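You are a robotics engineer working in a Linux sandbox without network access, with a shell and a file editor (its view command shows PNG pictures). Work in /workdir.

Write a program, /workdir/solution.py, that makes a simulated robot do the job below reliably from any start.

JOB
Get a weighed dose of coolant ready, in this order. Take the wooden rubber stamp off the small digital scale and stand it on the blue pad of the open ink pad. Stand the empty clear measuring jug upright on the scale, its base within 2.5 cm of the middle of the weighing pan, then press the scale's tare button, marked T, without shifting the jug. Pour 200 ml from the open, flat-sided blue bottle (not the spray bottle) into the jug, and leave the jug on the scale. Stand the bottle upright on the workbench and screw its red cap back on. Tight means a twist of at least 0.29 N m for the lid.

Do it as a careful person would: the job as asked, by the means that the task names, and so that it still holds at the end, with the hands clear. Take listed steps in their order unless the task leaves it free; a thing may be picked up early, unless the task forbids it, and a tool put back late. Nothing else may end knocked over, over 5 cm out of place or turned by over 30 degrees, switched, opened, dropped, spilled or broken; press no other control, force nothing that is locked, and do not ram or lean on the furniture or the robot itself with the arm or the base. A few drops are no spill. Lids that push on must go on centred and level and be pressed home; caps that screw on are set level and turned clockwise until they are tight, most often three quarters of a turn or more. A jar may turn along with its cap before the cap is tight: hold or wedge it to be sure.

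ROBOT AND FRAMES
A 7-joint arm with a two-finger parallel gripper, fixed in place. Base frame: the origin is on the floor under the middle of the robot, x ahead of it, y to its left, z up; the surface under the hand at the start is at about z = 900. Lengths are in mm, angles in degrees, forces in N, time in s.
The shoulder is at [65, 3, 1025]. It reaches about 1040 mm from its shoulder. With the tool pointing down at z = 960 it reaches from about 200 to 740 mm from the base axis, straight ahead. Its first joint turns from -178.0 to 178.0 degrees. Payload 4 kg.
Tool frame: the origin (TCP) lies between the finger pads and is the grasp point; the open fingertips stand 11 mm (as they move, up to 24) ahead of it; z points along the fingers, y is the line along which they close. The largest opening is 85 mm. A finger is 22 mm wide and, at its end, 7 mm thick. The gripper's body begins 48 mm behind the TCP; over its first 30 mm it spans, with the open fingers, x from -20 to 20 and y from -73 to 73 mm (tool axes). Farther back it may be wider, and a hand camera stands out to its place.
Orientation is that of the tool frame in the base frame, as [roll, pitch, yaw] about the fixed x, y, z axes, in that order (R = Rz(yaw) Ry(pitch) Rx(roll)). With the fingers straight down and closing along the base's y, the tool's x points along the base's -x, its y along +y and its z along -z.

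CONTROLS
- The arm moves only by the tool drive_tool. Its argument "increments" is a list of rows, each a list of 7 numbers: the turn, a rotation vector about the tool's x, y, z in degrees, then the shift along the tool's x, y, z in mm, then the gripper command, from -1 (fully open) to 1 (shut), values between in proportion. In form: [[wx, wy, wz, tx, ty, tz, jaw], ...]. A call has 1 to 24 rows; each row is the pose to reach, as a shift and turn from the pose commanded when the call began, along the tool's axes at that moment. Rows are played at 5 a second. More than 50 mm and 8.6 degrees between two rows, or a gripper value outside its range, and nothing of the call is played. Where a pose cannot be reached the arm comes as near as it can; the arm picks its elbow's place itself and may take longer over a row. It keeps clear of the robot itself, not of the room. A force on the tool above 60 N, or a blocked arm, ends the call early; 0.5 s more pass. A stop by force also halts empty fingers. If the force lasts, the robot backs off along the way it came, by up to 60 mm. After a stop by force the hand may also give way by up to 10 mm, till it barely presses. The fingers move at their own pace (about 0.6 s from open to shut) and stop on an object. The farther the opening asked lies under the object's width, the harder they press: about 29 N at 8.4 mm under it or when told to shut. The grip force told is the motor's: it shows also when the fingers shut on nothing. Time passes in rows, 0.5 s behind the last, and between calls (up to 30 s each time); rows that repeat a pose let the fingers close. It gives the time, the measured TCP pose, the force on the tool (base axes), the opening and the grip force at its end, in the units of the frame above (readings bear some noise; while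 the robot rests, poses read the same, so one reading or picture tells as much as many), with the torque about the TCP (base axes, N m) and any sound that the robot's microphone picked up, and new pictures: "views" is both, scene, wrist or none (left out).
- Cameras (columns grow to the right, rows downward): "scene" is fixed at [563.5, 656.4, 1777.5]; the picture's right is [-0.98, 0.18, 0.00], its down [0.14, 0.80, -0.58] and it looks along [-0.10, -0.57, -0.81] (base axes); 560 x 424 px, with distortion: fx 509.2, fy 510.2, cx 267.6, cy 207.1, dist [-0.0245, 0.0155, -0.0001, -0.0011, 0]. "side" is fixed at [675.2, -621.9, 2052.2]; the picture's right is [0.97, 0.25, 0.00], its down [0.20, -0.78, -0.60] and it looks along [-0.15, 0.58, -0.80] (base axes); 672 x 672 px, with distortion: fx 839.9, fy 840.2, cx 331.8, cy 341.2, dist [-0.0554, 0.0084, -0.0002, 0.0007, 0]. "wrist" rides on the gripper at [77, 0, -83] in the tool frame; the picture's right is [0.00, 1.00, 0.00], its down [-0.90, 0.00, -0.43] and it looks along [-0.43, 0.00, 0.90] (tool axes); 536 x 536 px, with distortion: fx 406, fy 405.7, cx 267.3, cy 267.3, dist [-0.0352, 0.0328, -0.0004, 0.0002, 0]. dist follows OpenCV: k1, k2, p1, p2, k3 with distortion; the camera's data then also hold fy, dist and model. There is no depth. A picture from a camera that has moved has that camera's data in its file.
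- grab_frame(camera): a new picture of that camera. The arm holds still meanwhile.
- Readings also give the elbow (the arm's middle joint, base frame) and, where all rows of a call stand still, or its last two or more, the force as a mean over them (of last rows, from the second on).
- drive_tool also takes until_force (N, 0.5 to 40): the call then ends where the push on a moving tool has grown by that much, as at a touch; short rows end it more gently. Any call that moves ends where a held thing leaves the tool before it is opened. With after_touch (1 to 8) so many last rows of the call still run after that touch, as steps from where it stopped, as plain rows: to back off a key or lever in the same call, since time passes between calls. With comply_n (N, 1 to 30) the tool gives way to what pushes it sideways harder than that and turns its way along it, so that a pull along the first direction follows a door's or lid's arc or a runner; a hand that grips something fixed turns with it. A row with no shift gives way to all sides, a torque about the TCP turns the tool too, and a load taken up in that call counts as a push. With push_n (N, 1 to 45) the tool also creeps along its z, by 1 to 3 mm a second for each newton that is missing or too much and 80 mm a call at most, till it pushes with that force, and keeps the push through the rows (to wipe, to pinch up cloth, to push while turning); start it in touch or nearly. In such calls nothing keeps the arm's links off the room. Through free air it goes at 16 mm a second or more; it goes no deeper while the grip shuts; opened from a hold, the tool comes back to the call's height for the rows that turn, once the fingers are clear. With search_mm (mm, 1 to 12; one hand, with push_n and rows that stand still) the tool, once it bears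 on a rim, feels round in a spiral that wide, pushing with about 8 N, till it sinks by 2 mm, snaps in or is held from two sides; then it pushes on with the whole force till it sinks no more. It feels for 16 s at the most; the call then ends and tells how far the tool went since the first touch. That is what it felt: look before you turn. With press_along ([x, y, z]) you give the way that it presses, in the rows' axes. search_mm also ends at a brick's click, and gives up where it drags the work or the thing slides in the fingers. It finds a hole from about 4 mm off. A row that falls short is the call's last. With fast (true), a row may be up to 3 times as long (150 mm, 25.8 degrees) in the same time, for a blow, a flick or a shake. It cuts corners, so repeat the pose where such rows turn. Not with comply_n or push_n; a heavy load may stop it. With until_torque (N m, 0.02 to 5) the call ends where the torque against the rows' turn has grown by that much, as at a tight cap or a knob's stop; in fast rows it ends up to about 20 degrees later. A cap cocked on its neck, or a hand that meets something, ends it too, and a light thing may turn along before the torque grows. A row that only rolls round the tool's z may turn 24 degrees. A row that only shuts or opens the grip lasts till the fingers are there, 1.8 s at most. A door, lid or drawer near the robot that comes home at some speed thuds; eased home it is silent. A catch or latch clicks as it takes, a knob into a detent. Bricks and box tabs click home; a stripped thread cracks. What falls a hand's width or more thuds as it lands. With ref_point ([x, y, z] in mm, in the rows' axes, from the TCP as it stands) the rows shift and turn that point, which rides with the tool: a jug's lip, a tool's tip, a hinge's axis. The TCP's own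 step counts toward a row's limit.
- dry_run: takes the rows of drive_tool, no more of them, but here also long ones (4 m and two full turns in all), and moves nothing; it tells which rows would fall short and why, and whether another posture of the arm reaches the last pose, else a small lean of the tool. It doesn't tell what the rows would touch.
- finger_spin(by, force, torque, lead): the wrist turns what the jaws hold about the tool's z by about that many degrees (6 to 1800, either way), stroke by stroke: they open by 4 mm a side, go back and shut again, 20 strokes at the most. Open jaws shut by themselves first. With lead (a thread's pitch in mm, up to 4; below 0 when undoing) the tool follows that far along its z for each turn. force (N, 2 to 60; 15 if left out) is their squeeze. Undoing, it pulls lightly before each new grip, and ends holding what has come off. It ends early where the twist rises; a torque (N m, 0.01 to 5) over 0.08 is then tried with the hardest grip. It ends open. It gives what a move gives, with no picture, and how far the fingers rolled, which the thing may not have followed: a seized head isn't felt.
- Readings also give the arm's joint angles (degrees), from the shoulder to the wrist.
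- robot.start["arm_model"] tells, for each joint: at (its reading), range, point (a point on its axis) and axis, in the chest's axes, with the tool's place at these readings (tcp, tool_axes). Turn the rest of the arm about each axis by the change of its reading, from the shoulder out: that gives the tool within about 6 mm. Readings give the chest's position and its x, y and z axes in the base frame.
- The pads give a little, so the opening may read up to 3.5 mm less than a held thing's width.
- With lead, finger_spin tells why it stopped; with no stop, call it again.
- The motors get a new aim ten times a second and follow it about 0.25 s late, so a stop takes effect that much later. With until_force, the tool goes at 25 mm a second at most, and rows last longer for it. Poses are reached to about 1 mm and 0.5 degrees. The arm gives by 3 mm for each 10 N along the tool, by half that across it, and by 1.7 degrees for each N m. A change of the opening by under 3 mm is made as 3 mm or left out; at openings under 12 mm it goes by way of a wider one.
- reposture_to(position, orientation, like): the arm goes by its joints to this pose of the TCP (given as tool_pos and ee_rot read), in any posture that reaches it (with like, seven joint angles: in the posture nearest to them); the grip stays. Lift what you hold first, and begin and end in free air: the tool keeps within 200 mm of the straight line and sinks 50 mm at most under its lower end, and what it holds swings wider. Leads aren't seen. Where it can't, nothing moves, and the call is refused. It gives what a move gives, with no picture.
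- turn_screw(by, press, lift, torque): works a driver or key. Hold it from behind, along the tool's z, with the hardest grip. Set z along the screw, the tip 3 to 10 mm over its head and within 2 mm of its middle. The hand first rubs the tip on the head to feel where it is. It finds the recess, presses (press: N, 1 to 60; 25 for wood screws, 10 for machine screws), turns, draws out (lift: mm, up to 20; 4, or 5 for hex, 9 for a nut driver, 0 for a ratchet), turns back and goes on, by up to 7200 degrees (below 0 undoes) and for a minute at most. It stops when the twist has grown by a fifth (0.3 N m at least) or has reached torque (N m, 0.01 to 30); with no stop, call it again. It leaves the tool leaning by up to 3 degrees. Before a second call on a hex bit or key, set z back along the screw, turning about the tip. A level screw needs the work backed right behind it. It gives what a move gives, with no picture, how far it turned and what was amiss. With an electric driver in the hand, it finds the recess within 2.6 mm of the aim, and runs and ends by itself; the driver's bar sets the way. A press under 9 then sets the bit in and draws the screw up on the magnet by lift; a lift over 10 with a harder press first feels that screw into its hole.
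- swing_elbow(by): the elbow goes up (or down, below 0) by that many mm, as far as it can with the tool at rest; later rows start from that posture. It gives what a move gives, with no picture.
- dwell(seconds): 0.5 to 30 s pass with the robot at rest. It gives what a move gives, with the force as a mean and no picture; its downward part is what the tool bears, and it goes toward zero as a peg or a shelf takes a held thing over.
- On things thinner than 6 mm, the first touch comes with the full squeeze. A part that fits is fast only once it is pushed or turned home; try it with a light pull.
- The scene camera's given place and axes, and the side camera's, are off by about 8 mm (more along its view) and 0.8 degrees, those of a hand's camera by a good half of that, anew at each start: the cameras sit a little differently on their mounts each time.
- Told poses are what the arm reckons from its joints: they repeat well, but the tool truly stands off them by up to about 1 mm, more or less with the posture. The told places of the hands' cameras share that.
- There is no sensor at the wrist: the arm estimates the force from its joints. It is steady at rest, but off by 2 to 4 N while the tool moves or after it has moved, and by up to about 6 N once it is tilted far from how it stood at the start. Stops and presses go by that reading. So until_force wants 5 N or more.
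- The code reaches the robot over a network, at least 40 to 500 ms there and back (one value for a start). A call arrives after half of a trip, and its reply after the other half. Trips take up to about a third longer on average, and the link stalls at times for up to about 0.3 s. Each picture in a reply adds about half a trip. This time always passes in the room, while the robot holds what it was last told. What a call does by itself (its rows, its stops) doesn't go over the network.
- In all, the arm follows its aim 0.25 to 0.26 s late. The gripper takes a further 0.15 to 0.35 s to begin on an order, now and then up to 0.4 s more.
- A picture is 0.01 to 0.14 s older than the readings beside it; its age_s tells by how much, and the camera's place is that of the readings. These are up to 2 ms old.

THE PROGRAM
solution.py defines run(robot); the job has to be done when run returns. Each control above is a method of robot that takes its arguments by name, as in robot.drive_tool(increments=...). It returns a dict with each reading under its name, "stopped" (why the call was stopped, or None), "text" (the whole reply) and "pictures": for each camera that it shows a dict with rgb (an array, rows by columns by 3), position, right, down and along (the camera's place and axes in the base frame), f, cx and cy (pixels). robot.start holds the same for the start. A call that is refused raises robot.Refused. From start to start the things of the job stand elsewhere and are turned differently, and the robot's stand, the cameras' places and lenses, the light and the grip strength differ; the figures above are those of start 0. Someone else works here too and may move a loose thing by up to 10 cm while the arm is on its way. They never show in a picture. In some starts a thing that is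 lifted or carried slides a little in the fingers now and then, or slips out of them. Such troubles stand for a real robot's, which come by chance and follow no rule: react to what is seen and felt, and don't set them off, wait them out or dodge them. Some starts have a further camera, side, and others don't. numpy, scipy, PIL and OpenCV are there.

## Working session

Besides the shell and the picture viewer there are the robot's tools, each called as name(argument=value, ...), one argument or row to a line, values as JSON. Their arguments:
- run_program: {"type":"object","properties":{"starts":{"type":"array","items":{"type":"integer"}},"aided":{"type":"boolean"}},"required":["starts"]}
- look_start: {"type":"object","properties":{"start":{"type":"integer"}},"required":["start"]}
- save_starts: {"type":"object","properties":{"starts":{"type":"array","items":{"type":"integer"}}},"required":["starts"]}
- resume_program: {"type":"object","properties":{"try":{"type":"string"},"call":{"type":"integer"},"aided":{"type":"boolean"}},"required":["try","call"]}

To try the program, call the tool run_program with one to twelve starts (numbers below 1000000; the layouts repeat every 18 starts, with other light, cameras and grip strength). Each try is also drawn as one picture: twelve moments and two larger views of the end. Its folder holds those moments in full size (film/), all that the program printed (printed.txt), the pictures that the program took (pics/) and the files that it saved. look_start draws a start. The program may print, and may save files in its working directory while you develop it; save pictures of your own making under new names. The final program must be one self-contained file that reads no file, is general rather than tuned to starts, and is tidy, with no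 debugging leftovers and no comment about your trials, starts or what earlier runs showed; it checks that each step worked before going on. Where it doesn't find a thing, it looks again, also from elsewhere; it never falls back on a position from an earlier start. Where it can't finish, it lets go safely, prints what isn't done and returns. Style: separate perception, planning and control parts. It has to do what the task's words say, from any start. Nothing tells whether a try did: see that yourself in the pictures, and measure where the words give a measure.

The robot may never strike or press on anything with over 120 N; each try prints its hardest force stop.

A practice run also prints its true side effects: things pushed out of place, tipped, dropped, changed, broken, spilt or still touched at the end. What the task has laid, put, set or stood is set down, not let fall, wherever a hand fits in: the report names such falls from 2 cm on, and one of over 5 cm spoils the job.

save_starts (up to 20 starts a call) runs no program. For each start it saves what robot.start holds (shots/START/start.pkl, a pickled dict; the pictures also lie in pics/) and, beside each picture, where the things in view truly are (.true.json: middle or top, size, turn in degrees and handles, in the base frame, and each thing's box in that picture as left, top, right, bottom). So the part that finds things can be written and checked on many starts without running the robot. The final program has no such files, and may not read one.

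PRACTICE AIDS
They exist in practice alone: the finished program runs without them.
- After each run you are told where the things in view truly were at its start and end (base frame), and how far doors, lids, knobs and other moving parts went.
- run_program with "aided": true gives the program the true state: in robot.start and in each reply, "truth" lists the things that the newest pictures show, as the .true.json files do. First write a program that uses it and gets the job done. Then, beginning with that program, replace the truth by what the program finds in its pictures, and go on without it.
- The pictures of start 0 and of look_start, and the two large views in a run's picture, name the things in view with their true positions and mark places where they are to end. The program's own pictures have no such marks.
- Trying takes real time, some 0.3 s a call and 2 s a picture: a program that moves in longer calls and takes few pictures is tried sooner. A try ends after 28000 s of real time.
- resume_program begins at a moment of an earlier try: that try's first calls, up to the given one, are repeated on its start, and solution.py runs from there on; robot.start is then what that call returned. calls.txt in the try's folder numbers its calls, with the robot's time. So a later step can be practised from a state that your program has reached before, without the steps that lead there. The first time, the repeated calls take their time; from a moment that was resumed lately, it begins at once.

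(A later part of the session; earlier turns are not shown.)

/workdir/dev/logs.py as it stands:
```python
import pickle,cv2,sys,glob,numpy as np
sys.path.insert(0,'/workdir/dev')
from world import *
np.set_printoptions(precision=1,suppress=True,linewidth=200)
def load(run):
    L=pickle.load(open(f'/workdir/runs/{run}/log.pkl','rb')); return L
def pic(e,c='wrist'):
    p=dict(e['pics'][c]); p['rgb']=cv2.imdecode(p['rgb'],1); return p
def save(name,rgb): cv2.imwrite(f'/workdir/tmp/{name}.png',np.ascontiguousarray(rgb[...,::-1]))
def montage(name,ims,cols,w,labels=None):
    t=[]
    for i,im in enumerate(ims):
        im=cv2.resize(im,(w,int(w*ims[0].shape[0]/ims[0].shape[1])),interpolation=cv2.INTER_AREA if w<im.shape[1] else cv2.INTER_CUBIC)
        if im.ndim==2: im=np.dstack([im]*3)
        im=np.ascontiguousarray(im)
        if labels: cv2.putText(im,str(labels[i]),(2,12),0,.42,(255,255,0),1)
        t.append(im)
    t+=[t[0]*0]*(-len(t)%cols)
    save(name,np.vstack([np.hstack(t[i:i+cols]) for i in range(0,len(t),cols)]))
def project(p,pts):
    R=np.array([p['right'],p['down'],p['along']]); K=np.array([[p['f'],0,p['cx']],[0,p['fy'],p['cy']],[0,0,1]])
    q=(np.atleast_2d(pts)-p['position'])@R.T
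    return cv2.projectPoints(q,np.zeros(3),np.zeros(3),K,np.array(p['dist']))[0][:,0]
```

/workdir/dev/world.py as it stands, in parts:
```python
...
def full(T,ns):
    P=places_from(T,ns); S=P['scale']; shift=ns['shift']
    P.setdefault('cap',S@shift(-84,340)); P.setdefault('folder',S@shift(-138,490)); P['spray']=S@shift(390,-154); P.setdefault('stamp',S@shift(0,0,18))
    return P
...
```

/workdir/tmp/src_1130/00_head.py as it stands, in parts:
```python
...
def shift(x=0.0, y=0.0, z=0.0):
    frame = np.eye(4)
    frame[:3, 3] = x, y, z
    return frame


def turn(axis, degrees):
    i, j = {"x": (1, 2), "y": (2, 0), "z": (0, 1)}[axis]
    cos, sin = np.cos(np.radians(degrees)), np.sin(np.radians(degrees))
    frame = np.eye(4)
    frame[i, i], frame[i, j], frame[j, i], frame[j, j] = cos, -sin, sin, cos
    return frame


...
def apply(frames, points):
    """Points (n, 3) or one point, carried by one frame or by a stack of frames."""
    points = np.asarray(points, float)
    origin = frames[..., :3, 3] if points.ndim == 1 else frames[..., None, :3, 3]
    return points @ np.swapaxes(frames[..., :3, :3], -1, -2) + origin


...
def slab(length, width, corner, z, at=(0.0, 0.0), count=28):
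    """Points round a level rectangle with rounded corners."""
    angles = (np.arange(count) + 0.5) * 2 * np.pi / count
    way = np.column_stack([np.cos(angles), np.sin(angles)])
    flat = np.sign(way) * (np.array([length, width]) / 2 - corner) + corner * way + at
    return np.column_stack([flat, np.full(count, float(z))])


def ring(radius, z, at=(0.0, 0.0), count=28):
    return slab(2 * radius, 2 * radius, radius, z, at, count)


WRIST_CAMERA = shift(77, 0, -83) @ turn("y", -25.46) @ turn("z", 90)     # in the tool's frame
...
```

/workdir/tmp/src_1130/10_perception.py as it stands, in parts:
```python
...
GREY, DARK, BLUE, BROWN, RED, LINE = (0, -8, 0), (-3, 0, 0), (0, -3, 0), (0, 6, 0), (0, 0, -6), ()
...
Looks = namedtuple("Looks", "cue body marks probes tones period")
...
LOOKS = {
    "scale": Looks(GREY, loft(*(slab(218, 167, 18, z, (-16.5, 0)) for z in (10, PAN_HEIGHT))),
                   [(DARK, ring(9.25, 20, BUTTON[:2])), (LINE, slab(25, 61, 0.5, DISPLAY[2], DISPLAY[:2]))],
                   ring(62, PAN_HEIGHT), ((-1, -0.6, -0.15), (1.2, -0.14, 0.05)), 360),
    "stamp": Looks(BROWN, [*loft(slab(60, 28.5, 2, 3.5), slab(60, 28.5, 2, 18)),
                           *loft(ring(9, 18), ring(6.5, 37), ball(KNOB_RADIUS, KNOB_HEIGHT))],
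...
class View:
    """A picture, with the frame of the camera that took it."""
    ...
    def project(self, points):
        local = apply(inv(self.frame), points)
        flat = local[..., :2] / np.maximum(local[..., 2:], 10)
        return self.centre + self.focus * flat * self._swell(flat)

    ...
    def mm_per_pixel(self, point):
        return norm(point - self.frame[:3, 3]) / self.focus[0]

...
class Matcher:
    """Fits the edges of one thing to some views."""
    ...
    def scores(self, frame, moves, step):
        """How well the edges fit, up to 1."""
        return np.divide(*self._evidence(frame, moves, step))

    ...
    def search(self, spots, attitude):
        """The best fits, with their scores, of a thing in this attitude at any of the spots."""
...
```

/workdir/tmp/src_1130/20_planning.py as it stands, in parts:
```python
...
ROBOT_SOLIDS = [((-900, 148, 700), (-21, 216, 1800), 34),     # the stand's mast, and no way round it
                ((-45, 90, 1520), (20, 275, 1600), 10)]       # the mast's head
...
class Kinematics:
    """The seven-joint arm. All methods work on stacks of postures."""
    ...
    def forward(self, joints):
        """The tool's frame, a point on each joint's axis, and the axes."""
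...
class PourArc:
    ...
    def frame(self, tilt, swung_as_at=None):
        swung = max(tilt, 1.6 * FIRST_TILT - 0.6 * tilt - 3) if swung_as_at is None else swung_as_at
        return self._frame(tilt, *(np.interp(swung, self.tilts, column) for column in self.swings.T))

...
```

```bash
cd /workdir && cut -c1-330 runs/033_start2026/trace.txt; sed -n 286,368p src/20_planning.py
```

```text
0  0.0 start p[201.4, 318.0, 1256.6] F[0.0, 0.0, 0.0] Mz0.0 gap 85.3/0.1 q[71, 8, 6, 59, -1, 113, 115] 
1 survey/look_round/travel/follow/repose 3.1 repost p[260.3, 322.6, 1331.8] F[-0.1, 0.8, 0.8] Mz-0.07 gap 85.3/0.0 q[68, 8, 11, 44, 1, 114, 84] ['stops so far: 1', "stopped: the arm was blocked (arm near the robot's body); the commanded pose is now the measured one"] miss 84
2 survey/look_round/travel/follow/repose 4.5 repost p[261.7, 320.1, 1334.0] F[-0.5, 0.3, 0.4] Mz0.0 gap 85.3/0.1 q[68, 8, 11, 44, 0, 114, 83] ['stops so far: 2', "stopped: the arm was blocked (arm near the robot's body); the commanded pose is now the measured one"] miss 83
3 survey/look_round/travel/follow/repose 6.2 repost p[257.6, 323.5, 1340.0] F[-1.0, 2.2, 0.9] Mz0.03 gap 85.3/0.0 q[68, 8, 11, 43, 0, 114, 78] ['stops so far: 3', "stopped: the arm was blocked (arm near the robot's body); the commanded pose is now the measured one"] miss 78
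REFUSED reposture_to it found no way there; nothing moved [ 59.   5.   0.  31.   0. 112.   0.]
4 survey/look_round/travel/follow/repose/move/drive 7.6 drive_ p[257.7, 323.5, 1340.0] F[-0.1, 2.4, 0.5] Mz0.01 gap 85.3/0.0 q[68, 8, 11, 43, 0, 114, 78] ['stops so far: 4', "stopped in row 2: the arm was blocked (arm near the robot's body); the commanded pose is now the measured one"]
5 survey/look_round/travel/follow/repose 8.8 repost p[257.8, 323.4, 1340.0] F[-0.2, 1.9, 0.4] Mz-0.05 gap 85.3/0.0 q[68, 8, 11, 43, 0, 115, 78] ['stops so far: 5', "stopped: the arm was blocked (arm near the robot's body); the commanded pose is now the measured one"] miss 78
REFUSED reposture_to it found no way there; nothing moved [ 59.   5.   0.  31.   0. 112.   0.]
6 survey/look_round/travel/follow/repose/move/drive 10.5 drive_ p[260.5, 325.6, 1347.1] F[-1.1, 1.3, 0.4] Mz0.01 gap 85.3/0.1 q[68, 8, 12, 42, 0, 114, 69] ['the forearm leant on something, up to 19 N', 'stops so far: 6', "stopped in row 4: the arm was blocked (forearm on the robot's body); the commanded pose is now the measured 
REFUSED reposture_to it found no way there; nothing moved [ 58.   5.   0.  31.   0. 112.   0.]
7 survey/look_round/travel/follow/repose/move/drive 11.9 drive_ p[260.4, 325.9, 1347.6] F[0.0, 2.1, 0.9] Mz0.04 gap 85.3/0.1 q[68, 8, 12, 42, -1, 114, 69] ['stops so far: 7', "stopped in row 2: the arm was blocked (arm near the robot's body); the commanded pose is now the measured one"]
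8 survey/look_round/travel/follow/repose 13.4 repost p[261.8, 326.1, 1349.1] F[0.0, 2.5, -0.5] Mz0.06 gap 85.3/0.1 q[68, 8, 12, 42, 0, 114, 66] ['the forearm leant on something, up to 9 N', 'stops so far: 8', "stopped: the arm was blocked (forearm on the robot's body); the commanded pose is now the measured one"] miss 66
        good = keeps & (slack > 2)
        if good.any():
            good[good] = self.arm_room(traces[good, ::2], ignore).min(1) > 15
        first = traces[good, 0]
        elbow_height = self.kinematics.forward(first)[1][:, 3, 2]
        merit = np.minimum(slack[good], 20) + 0.03 * elbow_height - 0.06 * np.abs(first[:, 2]) - 40 * (first[:, 5] < 0)
        return traces[good], merit + self._whim(len(first))

    def posture_for(self, keys, joints, ignore=()):
        """The best posture in which to begin a path of the tool, or None."""
        traces, merit = self._traces(keys, ignore)
        return traces[np.argmax(merit - 0.04 * norm(traces[:, 0] - joints, axis=1)), 0] if len(traces) else None

    def _route_faults(self, stops, spheres, ignore, upright, floor):
        """By how much each of some routes fails in clearance, joint range or uprightness, and its length."""
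        shares = np.linspace(0, 1, int(np.clip(np.abs(np.diff(stops, axis=1)[..., :6]).max() / 4, 6, 30)))
        trace = np.concatenate([stops[:, [i]] + shares[:, None] * (stops[:, [i + 1]] - stops[:, [i]])
                                for i in range(stops.shape[1] - 1)], 1)
        tools = self.kinematics.forward(trace)[0]
        centres = apply(tools, spheres[:, :3])
        over_clutter = (centres[..., 2] - spheres[:, 3]).min(-1) - floor
        measures = [(np.minimum(self.room(centres, spheres[:, 3], ignore), over_clutter), 2 * ROOM),
                    (self.arm_room(trace, ignore), ROOM), (self.kinematics.slack(trace), 4)]
        if upright is not None:
            tilts = np.degrees(np.arccos(np.clip(tools[..., 2, :3] @ upright, -1, 1)))
            measures += [(-tilts, -SAFE_TILT), (-tools[..., 2, 3], -OVER_ALL - 60 * self.leeway)]
        fault = 0
        for value, wanted in measures:
            for end in (0, -1):
                wanted = np.minimum(wanted, value[:, [end]] + 0.4 * norm(trace - trace[:, [end]], axis=-1))
            fault = fault + np.maximum(wanted - value - 4, 0).max(1)
        return fault, norm(np.diff(tools[..., :3, 3], axis=1), axis=-1).sum(1)

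    def route(self, start, goal, spheres, ignore=(), upright=None, floor=OVER_CLUTTER):
        """The postures by which the arm gets from one posture to another, or None.

        `spheres` enclose the hand and its load; `upright` is a direction on the tool to keep up, for
        a load that is also to be carried low.
        """
        def lifted(joints, share):
            wrist = self.kinematics.forward(joints)[1][5]
            high = self.kinematics.overview(np.clip(self.kinematics.bearing_to(wrist), -85, 85))
            return joints + share * np.append((high - joints)[:6], 0)

        def judge(vias):
            stops = np.array([[start, *pair, goal] for pair in vias])
            faults, lengths = self._route_faults(stops, spheres, ignore, upright, floor)
            return faults, 10 * faults + 0.15 * lengths + np.abs(np.diff(stops, axis=1)).max(2).sum(1)

        if not judge([[]])[0][0]:
            return [goal]
        vias = np.array([[lifted(start + part * (goal - start), a), lifted(goal + part * (start - goal), b)]
                         for part in (0, 0.3) for a, b in itertools.product((0.12, 0.3, 0.6, 1), repeat=2)])
        for spread in np.geomspace(16, 3, 18):
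            faults, costs = judge(vias)
            best = vias[np.lexsort((costs, faults > 0))[:4]]
            if upright is None and not faults.all():
                break
            vias = np.vstack([best[:1], best.mean(0) + self.chance.normal(0, spread, (31, 2, 7))])
        return None if faults.all() else [*best[0], goal]

    def _ranked(self, costs, keys, opening, ignore, least_room=5.0):
        """The options whose key frames the hand fits into and the arm reaches, best first."""
        slack = self.kinematics.slack(self.kinematics.postures(keys)).max(-1).min(-1)
        room = np.full(len(keys), -np.inf)
        room[slack > 2] = self.sweep(keys[slack > 2], hand_spheres(opening), ignore).min(-1, initial=99)
        total = np.asarray(costs) + 1.5 * np.maximum(25 - room, 0) + 1.5 * np.maximum(15 - slack, 0)
        return [i for i in np.argsort(total + self._whim(len(keys))) if room[i] > least_room - 3 * self.leeway]

    def viewpoint(self, point, joints, distance, swing=0.0, ignore=()):
        """A posture from which the hand's camera has a free view of a point, or None."""
        heading = self.kinematics.bearing_to(point) + swing
        options = list(itertools.product(range(-80, 81, 20), (10, 22, 35, 50, 65), (1, 0.8)))
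        tools = np.array([hand(heading + yaw, lean) for yaw, lean, _ in options])
        for tool, (_, _, share) in zip(tools, options):
            tool[:3, 3] = point - apply(tool @ WRIST_CAMERA, share * distance * np.array([0, -0.12, 1]))
        costs = [0.2 * abs(yaw) + 0.4 * abs(lean - 25) + 60 * (1 - share) for yaw, lean, share in options]
        costs += np.maximum(OVER_THINGS - tools[:, 2, 3], 0)
        for i in self._ranked(costs, tools[:, None], OPEN, (), 2 * ROOM):
            sight = np.linspace(point, apply(tools[i], WRIST_CAMERA[:3, 3]), 12)[2:]
            posture = self.posture_for([tools[i]], joints)
            if posture is not None and self.room(sight, 0.0, ignore) > 15:
                return posture
```

View /workdir/runs/033_start2026/film.png

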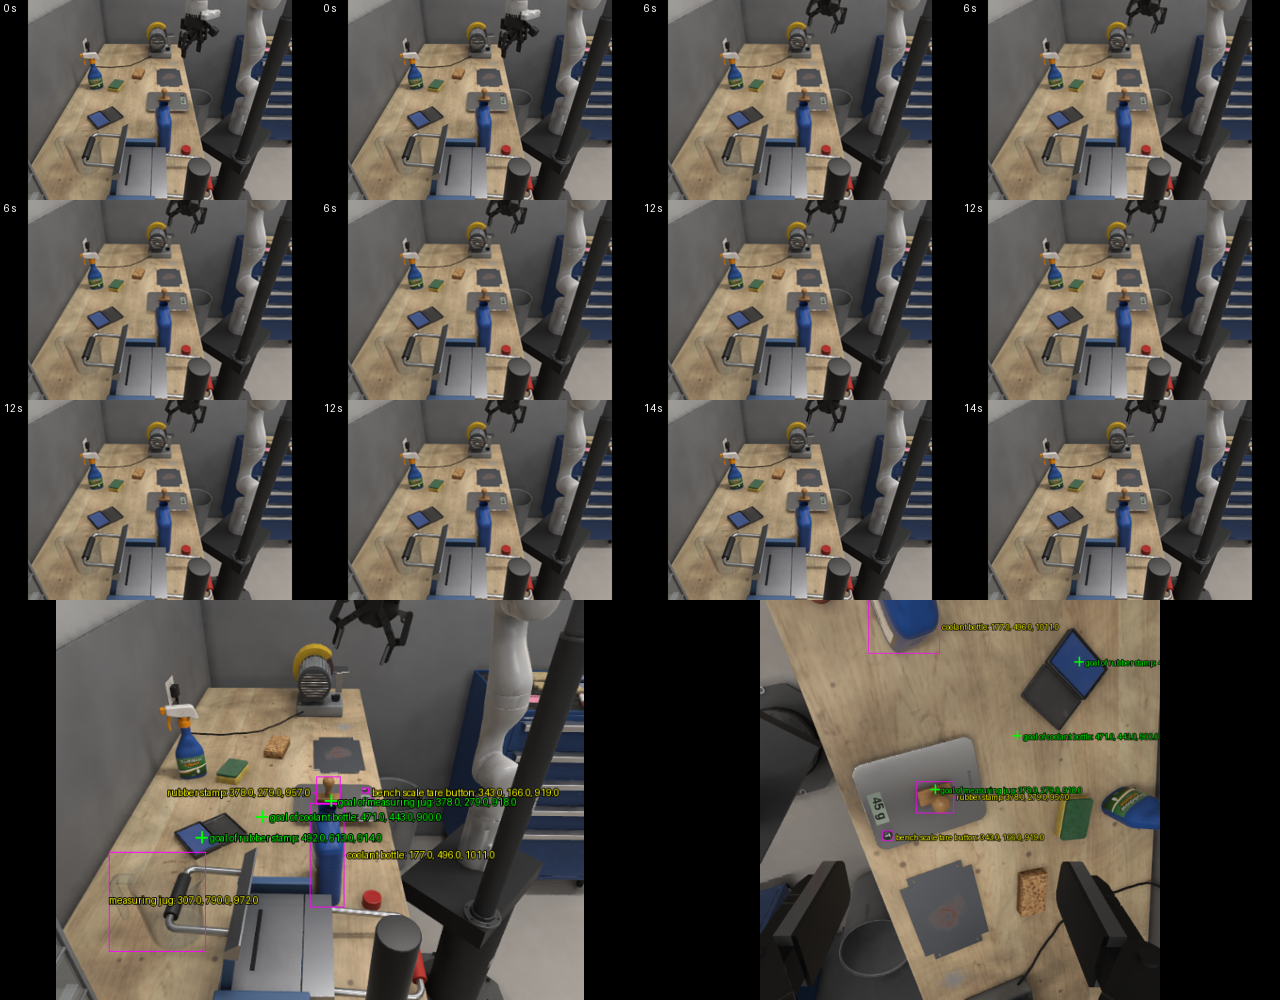

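```bash
cd /workdir && ls runs/033_start2026/pics; cat > tmp/t90.py <<'EOF'
import sys; sys.path.insert(0,'/workdir/tmp')
from t70 import *
import json,os
rows=[]
seen=set()
for f in sorted(glob.glob('/workdir/runs/*/pics/000_s*.json')+glob.glob('/workdir/shots/*/pics/000_s*.json')):
    if 'true' in f: continue
    s=f.split('/')[3].split('start')[-1]; cam=f.split('_')[-1][:-5]
    if (s,cam) in seen: continue
    seen.add((s,cam))
    p=json.load(open(f))
    R=np.array([p['right'],p['down'],p['along']])
    q=(np.array([-20,185,1560.])-p['position'])@R.T
    u=q[:2]/q[2]*p['f']
    inside=q[2]>0 and abs(u[0])<p['cx']-20 and abs(u[1])<p['cy']-20
    if inside or s=='2026': print(s,cam,np.round(p['position']),np.round(u+[p['cx'],p['cy']]),round(q[2]),f)
print(len(seen))
EOF
python tmp/t90.py
```

```text
000_scene.json
000_scene.png
000_side.json
000_side.png
000_wrist.json
000_wrist.png
10 side [-884. 1129. 2035.] [602. 131.] 1266 /workdir/runs/014_start10/pics/000_side.json
28 side [-453. 1497. 2131.] [541.  83.] 1393 /workdir/runs/019_start28/pics/000_side.json
25 side [ -90. 1420. 2191.] [630. 163.] 1286 /workdir/runs/020_start25/pics/000_side.json
33 side [-118. 1041. 2248.] [610. 267.] 1045 /workdir/runs/020_start33/pics/000_side.json
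37 side [-484. 1011. 2047.] [526. 203.] 1026 /workdir/runs/021_start37/pics/000_side.json
57 side [-795.  716. 1964.] [510. 193.] 986 /workdir/runs/028_start57/pics/000_side.json
61 side [-311. 1220. 2266.] [640. 210.] 1197 /workdir/runs/028_start61/pics/000_side.json
2007 side [-772. 1174. 2099.] [561. 150.] 1278 /workdir/runs/029_start2007/pics/000_side.json
2008 side [-1029.   360.  2104.] [521. 192.] 1116 /workdir/runs/029_start2008/pics/000_side.json
2017 side [-162. 1180. 2188.] [586. 194.] 1121 /workdir/runs/032_start2017/pics/000_side.json
2022 side [-130.  912. 2286.] [622. 352.] 979 /workdir/runs/032_start2022/pics/000_side.json
2026 scene [-264.  977. 1579.] [567. -83.] 609 /workdir/runs/032_start2026/pics/000_scene.json
2026 side [-1031.   453.  2106.] [580. 190.] 1116 /workdir/runs/032_start2026/pics/000_side.json
108 side [ 828. 1142. 2307.] [617.  66.] 1343 /workdir/shots/108/pics/000_side.json
115 side [-611.  604. 1803.] [603. 121.] 707 /workdir/shots/115/pics/000_side.json
117 side [ 798. -338. 2046.] [70. 24.] 978 /workdir/shots/117/pics/000_side.json
208
```

```bash
cd /workdir && for d in runs/0[123]*_start*; do n=$(grep -c REFUSED $d/trace.txt 2>/dev/null); b=$(grep -c "robot's body" $d/trace.txt 2>/dev/null); if [ -n "$n" ] && [ "$n$b" != "00" ]; then echo -n "$(basename $d):$n/$b "; fi; done; echo; grep -h "robot's body" runs/0[0-2]*/trace.txt | cut -c1-260 | head
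```

```text
011_start3:7/0 012_start2:1/0 012_start3:2/0 012_start4:3/0 012_start6:3/0 014_start10:1/0 014_start14:3/0 014_start17:3/0 014_start2:8/0 014_start3:5/0 014_start4:2/0 014_start5:1/0 014_start6:3/0 014_start7:1/0 014_start9:6/0 019_start12:3/0 019_start14:3/0 019_start15:6/0 019_start28:2/0 019_start8:4/0 019_start9:3/0 020_start22:3/0 020_start23:1/0 020_start24:2/0 020_start27:1/0 020_start29:4/0 020_start33:3/0 020_start46:4/0 021_start20:2/0 021_start39:3/0 021_start41:9/0 021_start43:1/0 021_start45:16/2 021_start48:12/0 022_start45:3/0 028_start50:2/0 028_start53:2/0 028_start58:2/0 028_start59:1/0 030_start62:3/0 030_start63:2/0 030_start64:1/0 030_start66:3/0 031_start68:1/0 033_start2025:1/0 033_start2026:3/8 
216 locate/visit/travel/follow/repose/move/drive 490.9 drive_ p[217.7, 278.9, 1244.7] F[-0.8, 0.8, -12.7] Mz-0.08 gap 57.2/21.9 q[-32, 22, -135, 85, 37, 97, -37] ["out of reach, approached as far as the arm can: row 9 (row 9: the arm would meet the robot's bod
227 locate/visit/travel/follow/repose/move/drive 525.3 drive_ p[217.6, 280.2, 1242.1] F[-1.5, 2.0, -10.8] Mz-0.09 gap 57.2/22.0 q[-31, 21, -134, 85, 36, 97, -36] ["out of reach, approached as far as the arm can: row 8 (row 8: the arm would meet the robot's bod
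```

```bash
cd /workdir && cat > tmp/t91.py <<'EOF'
import sys; sys.path.insert(0,'/workdir/tmp')
from t70 import *
import json,os
fs=['032_start2026','020_start33','021_start37','028_start57','029_start2007','029_start2008','032_start2017','032_start2022','014_start10','019_start28','028_start61']
fs=[f'/workdir/runs/{f}/pics/000_side.json' for f in fs]+['/workdir/shots/115/pics/000_side.json']
ims=[];lab=[]
for f in fs:
    p=json.load(open(f)); p['rgb']=cv2.imread(f[:-4]+'png')[...,::-1].copy()
    v=View(p); im=p['rgb'].copy()
    for low,high,_ in ROBOT_SOLIDS[1:]:
        c=np.array(list(itertools.product(*zip(low,high))),float); px=v.project(c)
        for i in range(8):
            for j in range(i):
                if (c[i]!=c[j]).sum()==1: cv2.line(im,tuple(np.int32(px[i])),tuple(np.int32(px[j])),(0,255,0),1)
    m=v.project(np.array([[-20,185,1560.]]))[0]; h=int(230/v.mm_per_pixel(np.array([-20,185,1560.])))
    ims.append(cv2.resize(cv2.getRectSubPix(im,(2*h,2*h),tuple(map(float,m))),(320,320))); lab.append(f.split('/')[3])
montage('m',ims,4,320,lab)
EOF
python tmp/t91.py
```

```text
(no output)
```

View /workdir/tmp/m.png

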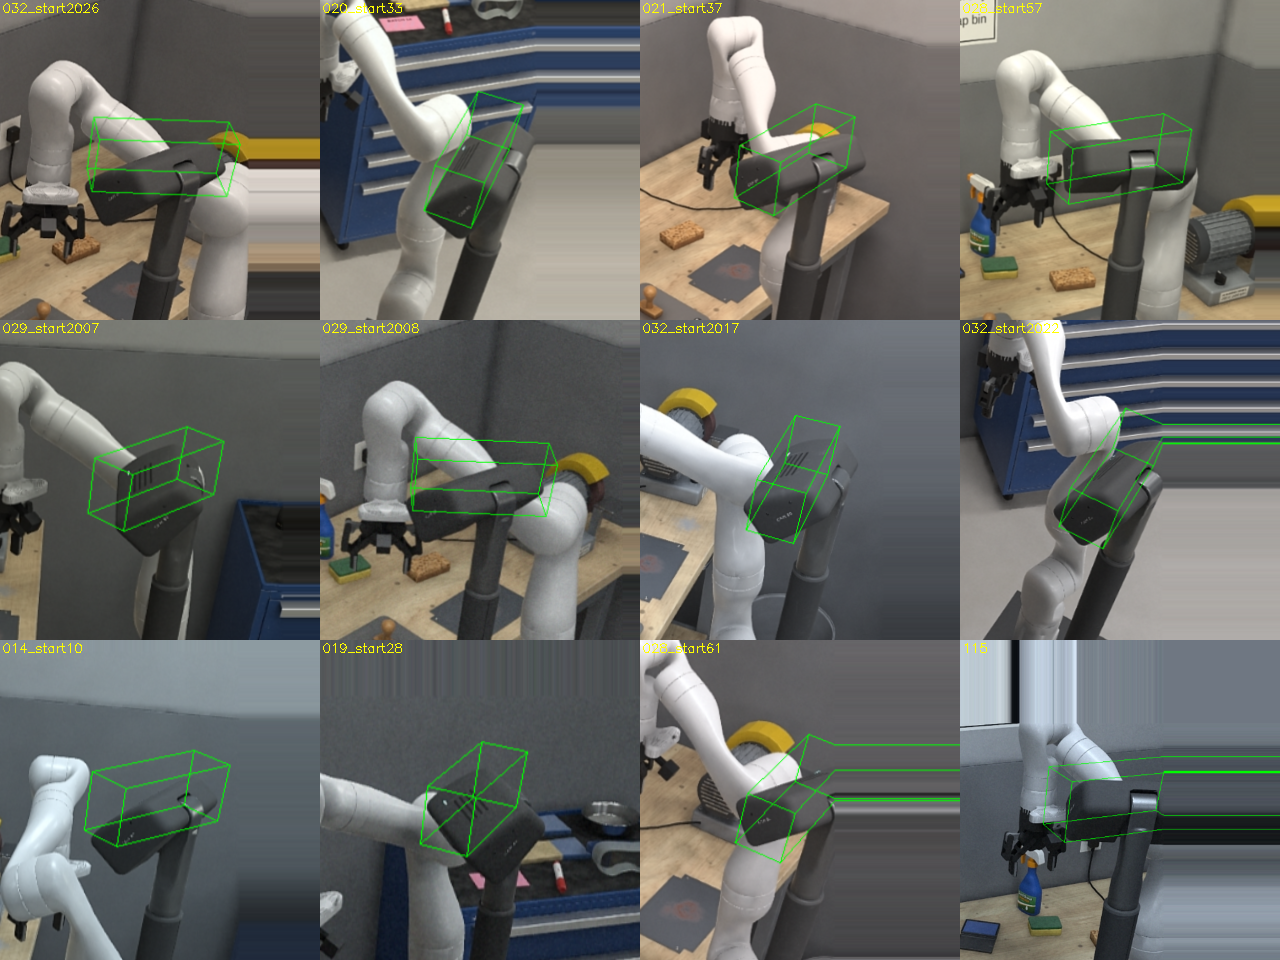

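```bash
cd /workdir && cat > tmp/t92.py <<'EOF'
import sys; sys.path.insert(0,'/workdir/tmp')
from t70 import *
import json,os
from scipy.optimize import minimize
fs=['032_start2026','020_start33','021_start37','028_start57','029_start2007','029_start2008','032_start2017','032_start2022','014_start10','019_start28','028_start61']
fs=[f'/workdir/runs/{f}/pics/000_side.json' for f in fs]+['/workdir/shots/115/pics/000_side.json']
D=[]
for f in fs:
    p=json.load(open(f)); p['rgb']=cv2.imread(f[:-4]+'png')[...,::-1].copy()
    w=json.load(open(f.replace('side','wrist'))); w['rgb']=np.zeros((4,4,3),np.uint8)
    tool=View(w).frame@inv(WRIST_CAMERA)
    D.append((f.split('/')[3],p,View(p),tool[:3,3]))
def body(g):
    a,b,w,h,zp=g
    pts=slab(2*w,2*h,14,0); return np.vstack([np.column_stack([np.full(len(pts),x),pts[:,0],pts[:,1]]) for x in (a,b)])
def fr(g,x): return shift(-55,185,g[4])@turn('z',x[0])@turn('y',x[1])
def score(v,M,g,x,step):
    M.looks=Looks(DARK,[apply(fr(g,x),body(g)),np.vstack([ring(23,z,(-55,185)) for z in (1400,g[4])]),np.vstack([ring(28,z,(-55,185)) for z in (1300,1400)])],[],ring(1,1560,(-55,185)),None,0)
    mv=shift(*(v.frame[:3,:2]@x[2:4]))
    M._views_of=lambda f:[v]
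    return M.scores(np.eye(4),mv[None],step)[0]
g=np.array([10,80,92,35,1560.]); X=[]
Ms=[Matcher(LOOKS['pad'],[d[2]]) for d in D]
for (n,p,v,t),M in zip(D,Ms):
    best=max(((score(v,M,g,np.array([a,b,c,d]),8),a,b,c,d) for a in range(-60,61,12) for b in range(20,61,13) for c in (-10,10) for d in (-10,10)))
    X.append(np.array(best[1:],float))
for it,step in enumerate((8,4,3)):
    for k,((n,p,v,t),M) in enumerate(zip(D,Ms)):
        X[k]=minimize(lambda x:-score(v,M,g,x,step),X[k],method='Nelder-Mead',options=dict(initial_simplex=X[k]+np.vstack([np.zeros(4),6*np.eye(4)]),maxfev=120)).x
    g=minimize(lambda g:-sum(score(d[2],M,g,x,step) for d,M,x in zip(D,Ms,X)),g,method='Nelder-Mead',options=dict(initial_simplex=g+np.vstack([np.zeros(5),6*np.eye(5)]),maxfev=120)).x
    print(g)
ims=[]
for (n,p,v,t),M,x in zip(D,Ms,X):
    F=fr(g,x); hit=F[:3,3]+F[:3,0]*(900-F[2,3])/F[2,0]; B=apply(F,body(g))
    print(n,x,round(score(v,M,g,x,3),2),'aims',hit[:2],'tool',t[:2],'lowest',round(B[:,2].min()),'radius',round(norm(B[:,:2]-[-55,185],axis=1).max()))
    im=p['rgb'].copy(); mv=shift(*(v.frame[:3,:2]@x[2:4]))
    cv2.polylines(im,[cv2.convexHull(np.int32(v.project(apply(mv,B))))],True,(0,255,0),1)
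    m=v.project(np.array([[-20,185,1540.]]))[0]; h=int(170/v.mm_per_pixel(np.array([-20,185,1560.])))
    ims.append(cv2.resize(cv2.getRectSubPix(im,(2*h,2*h),tuple(map(float,m))),(260,260)))
montage('m',ims,4,260)
EOF
time python tmp/t92.py
```

```text
[  11.1   80.    92.1   34.7 1560.1]
[  11.4   80.    92.1   34.6 1560.1]
[  11.4   80.    92.1   34.6 1560.1]
032_start2026 [36.9 53.4 -9.8  6.5] 0.21 aims [336.8 479.5] tool [202.4 317.3] lowest 1475 radius 114
020_start33 [ 0.4 51.1  6.4 -6.9] 0.47 aims [477.4 188.3] tool [ 355.5 -123.1] lowest 1476 radius 115
021_start37 [-17.7  34.   -1.7  -5.5] 0.41 aims [ 875.8 -111.7] tool [ 340.7 -158.8] lowest 1487 radius 122
028_start57 [-18.7  30.6   9.3 -11.6] 0.4 aims [1000.9 -172.3] tool [342.8 153.3] lowest 1490 radius 123
029_start2007 [33.8 40.6 10.4 -3.9] 0.39 aims [584.9 614.1] tool [350.8 137.4] lowest 1482 radius 120
029_start2008 [ 37.5  48.  -13.9   9.5] 0.2 aims [416.5 546.3] tool [210.3 313.1] lowest 1477 radius 117
032_start2017 [-38.5  63.5   9.2 -10.9] 0.19 aims [202.9 -19.9] tool [333.9 173.9] lowest 1473 radius 109
032_start2022 [-9.6 43.1 -8.2 11.7] 0.36 aims [639.4  67.5] tool [ 326.2 -187.3] lowest 1480 radius 119
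014_start10 [ 23.4  47.6  10.4 -12.5] 0.32 aims [498.3 424.4] tool [374.7  14.9] lowest 1478 radius 117
019_start28 [47.9 29.6 11.3  8.7] 0.3 aims [ 723.6 1046.5] tool [210.6 311.2] lowest 1491 radius 123
028_start61 [-25.2  27.8  13.9   1.7] 0.32 aims [1075.9 -347.8] tool [372.4 -46.5] lowest 1492 radius 123
115 [-20.8  21.5   8.7  10.3] 0.36 aims [1511.5 -410.8] tool [359.7 109.6] lowest 1499 radius 124
real	0m14.157s
user	0m13.732s
sys	0m0.131s
```

View /workdir/tmp/m.png

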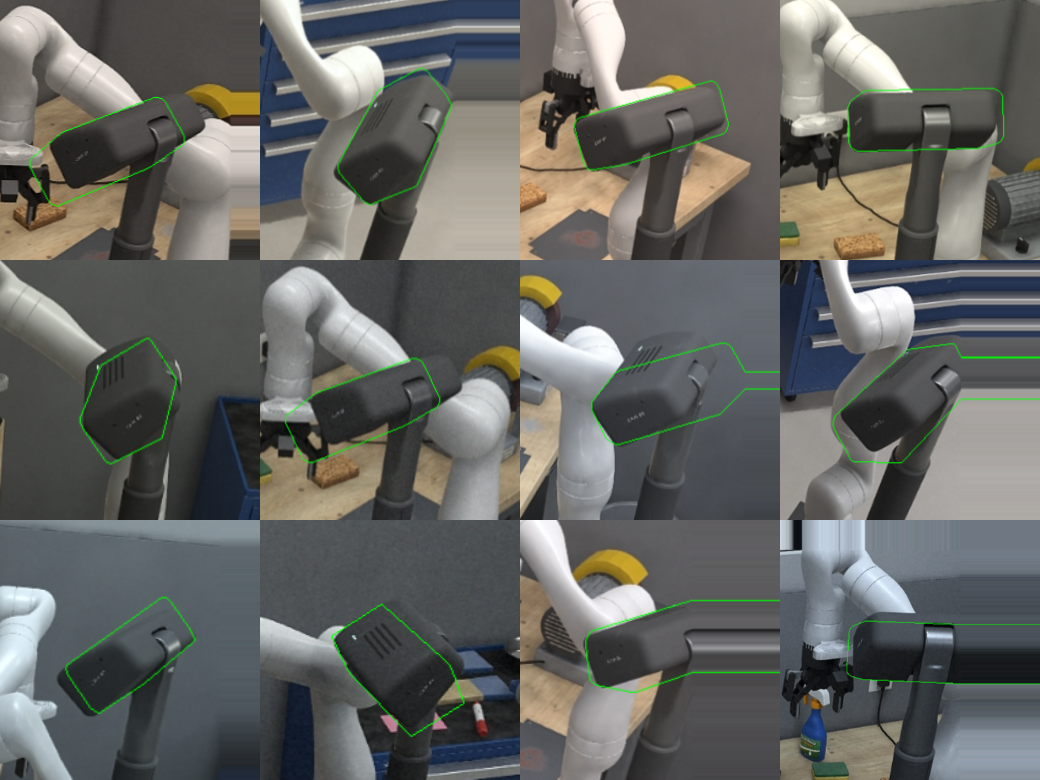

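```bash
cd /workdir && cat > tmp/t93.py <<'EOF'
import sys; sys.path.insert(0,'/workdir/tmp')
from t70 import *
import json,os
ims=[]
for run in ['033_start2026','020_start33','021_start37']:
    L=load(run); e=L[0]; print(run,e['rep']['chest position'],e['rep']['chest axes'],e['rep']['elbow'])
    p=pic(e,'side'); v=View(p); im=cv2.resize(p['rgb'],None,None,2,2)
    K=Kinematics(e['rep']['chest position']); t,P,A=K.forward(np.array(e['rep']['joint angles']))
    for q in [*P,t[:3,3],P[3]+70*A[3],P[3]-70*A[3]]: cv2.circle(im,tuple(np.int32(2*v.project(q[None])[0]+.5)),3,(255,0,0),-1)
    for z in range(900,1561,110): cv2.polylines(im,[np.int32(2*v.project(ring(26,z,(-55,185)))+.5)],True,(0,255,0),1)
    ims.append(im[100:1000,650:])
montage('m',ims,3,500)
EOF
python tmp/t93.py
```

```text
033_start2026 [-0.1, -0.1, 1024.9] [[1.0, -0.0002, 0.0], [0.0002, 1.0, 0.0], [0.0, 0.0, 1.0]] [83.9, 53.1, 1442.0]
020_start33 [-0.0, 0.0, 1024.7] [[1.0, -0.0002, 0.0], [0.0002, 1.0, 0.0], [0.0, 0.0, 1.0]] [89.8, -5.9, 1444.0]
021_start37 [0.0, 0.0, 1024.9] [[1.0, 0.0, 0.0], [0.0, 1.0, 0.0], [0.0, 0.0, 1.0]] [92.9, -8.0, 1444.0]
```

View /workdir/tmp/m.png

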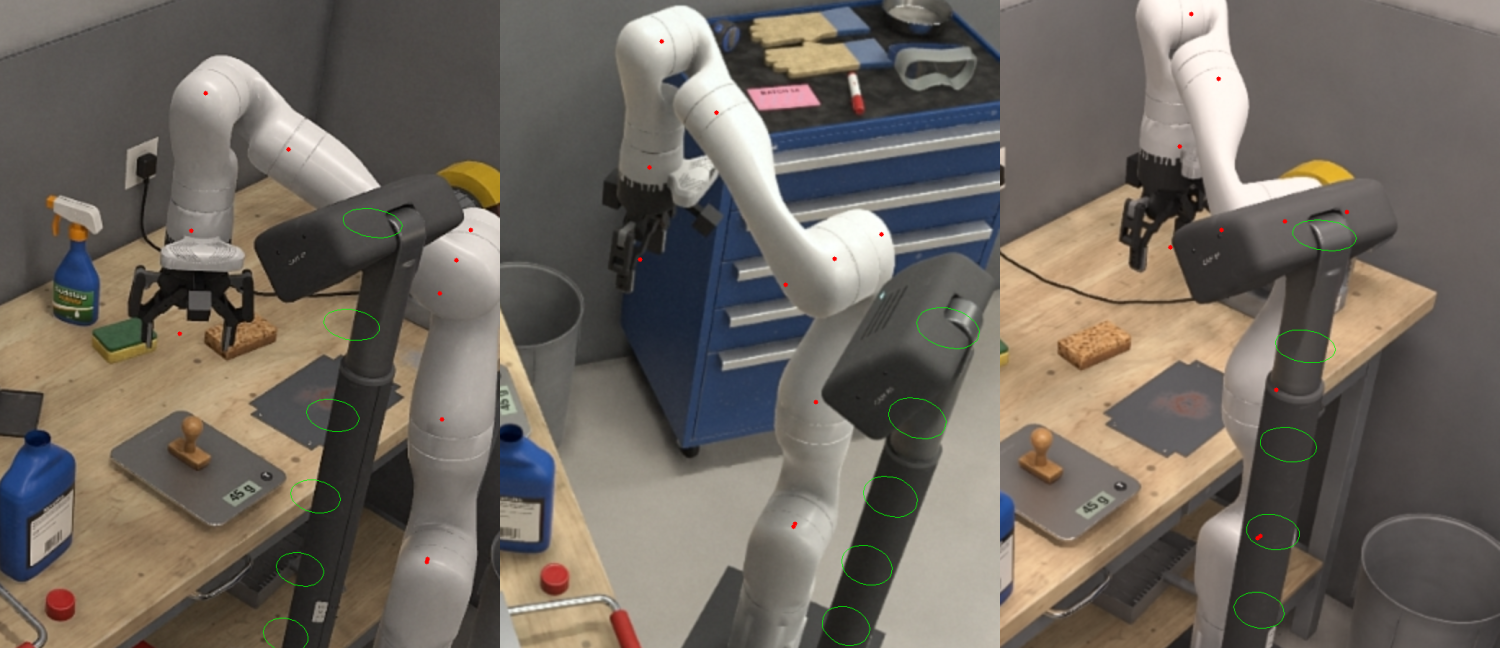

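```bash
cd /workdir && cat > tmp/t94.py <<'EOF'
import sys; sys.path.insert(0,'/workdir/tmp')
from t70 import *
import re
K=Kinematics([0,0,1025])
def clr(q,c=(-58,178),R=122,z0=1480):
    t,P,A=K.forward(np.array(q,float)); S=np.array([P[3]+28*A[3],P[3]-28*A[3],*np.linspace(P[3],P[5],6)])
    return float((np.hypot(np.maximum(norm(S[:,:2]-c,axis=1)-R,0),np.maximum(z0-S[:,2],0))-52).min())
ok=[];ref=[]
for f in sorted(glob.glob('/workdir/runs/0[123]*/trace.txt')):
    run=f.split('/')[3]; prev=None; lo=(999,)
    for l in open(f):
        m=re.search(r' q(\[.*?\])',l)
        if m:
            prev=eval(m[1]); lo=min(lo,(round(clr(prev)),l.split()[1][:40],prev))
            if l.startswith('0 '): s0=round(clr(prev))
        m=re.match(r'REFUSED.*\[(.*)\]',l)
        if m and prev:
            q=np.array(m[1].split(),float); ref.append((run,round(clr(prev)),round(min(clr(x) for x in np.linspace(prev,q,12))),round(clr(q))))
    ok.append((lo[0],run,s0,*lo[1:]))
for o in sorted(ok)[:22]: print(o)
print(len(ref),'refusals; path clearance histogram',np.histogram([r[2] for r in ref],[-99,0,5,10,15,20,30,50,999]))
EOF
python tmp/t94.py
```

```text
(-35, '033_start2025', -35, '0.0', [85, 11, 0, 55, 0, 114, 95])
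(-28, '014_start9', -28, '0.0', [83, 10, 1, 56, 0, 114, 98])
(-28, '019_start9', -28, '0.0', [83, 10, 1, 56, 0, 114, 98])
(-26, '021_start43', 7, 'pour/take/come_up/travel/follow/repose', [88, 10, 10, 63, 29, 106, -60])
(-26, '028_start61', 37, 'survey/visit/travel/follow/repose', [-2, -18, -38, 91, 10, 96, -71])
(-25, '020_start25', 171, 'survey/visit/travel/follow/repose', [-4, -18, -39, 91, 10, 96, -70])
(-25, '022_start43', 7, 'survey/visit/travel/follow/repose', [-4, -18, -39, 91, 10, 96, -71])
(-24, '014_start7', 30, 'dev_run/survey/visit/travel/follow/repos', [-3, -18, -38, 91, 10, 96, -71])
(-18, '030_start64', 31, 'put_cap_on/take/come_up/travel/follow/re', [90, 21, -11, 55, 14, 89, 6])
(-16, '021_start37', 64, 'locate/visit/travel/follow/repose', [76, 3, -1, 72, 27, 106, -87])
(-15, '022_start45', 42, 'put_cap_on/take/come_up/travel/follow/re', [60, 14, -47, 75, 36, 103, -78])
(-13, '020_start27', -2, 'survey/visit/travel/follow/repose', [63, 1, -14, 65, -11, 95, 29])
(-11, '011_start3', -10, 'dev_run/survey/look_round/travel/repose/', [77, 7, 3, 52, 0, 113, 78])
(-11, '021_start48', 55, 'pour/follow/repose/move/drive', [-93, -7, -153, 116, 60, 71, -124])
(-11, '031_start67', -11, '0.0', [78, 10, 2, 57, 0, 114, 104])
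(-10, '012_start3', -10, '0.0', [77, 10, 1, 57, 0, 114, 104])
(-10, '014_start3', -10, '0.0', [77, 10, 1, 57, 0, 114, 104])
(-9, '014_start16', 95, 'dev_run/move_stamp/transfer/take/come_up', [-68, -10, -3, 113, 5, 53, -12])
(-9, '019_start14', 97, 'pour/follow/repose', [-33, -12, 8, 116, 88, -9, -96])
(-9, '021_start20', 95, 'locate/visit/travel/follow/repose', [-89, -14, -66, 44, -25, 79, -93])
(-8, '019_start12', 172, 'pour/follow/repose', [8, -16, -44, 99, 72, -14, -62])
(-8, '028_start52', 76, 'move_stamp/transfer/take/come_up/travel/', [-65, -10, 0, 113, 5, 53, -13])
148 refusals; path clearance histogram (array([62, 10, 29,  7, 24,  4,  3,  9]), array([-99,   0,   5,  10,  15,  20,  30,  50, 999]))
```

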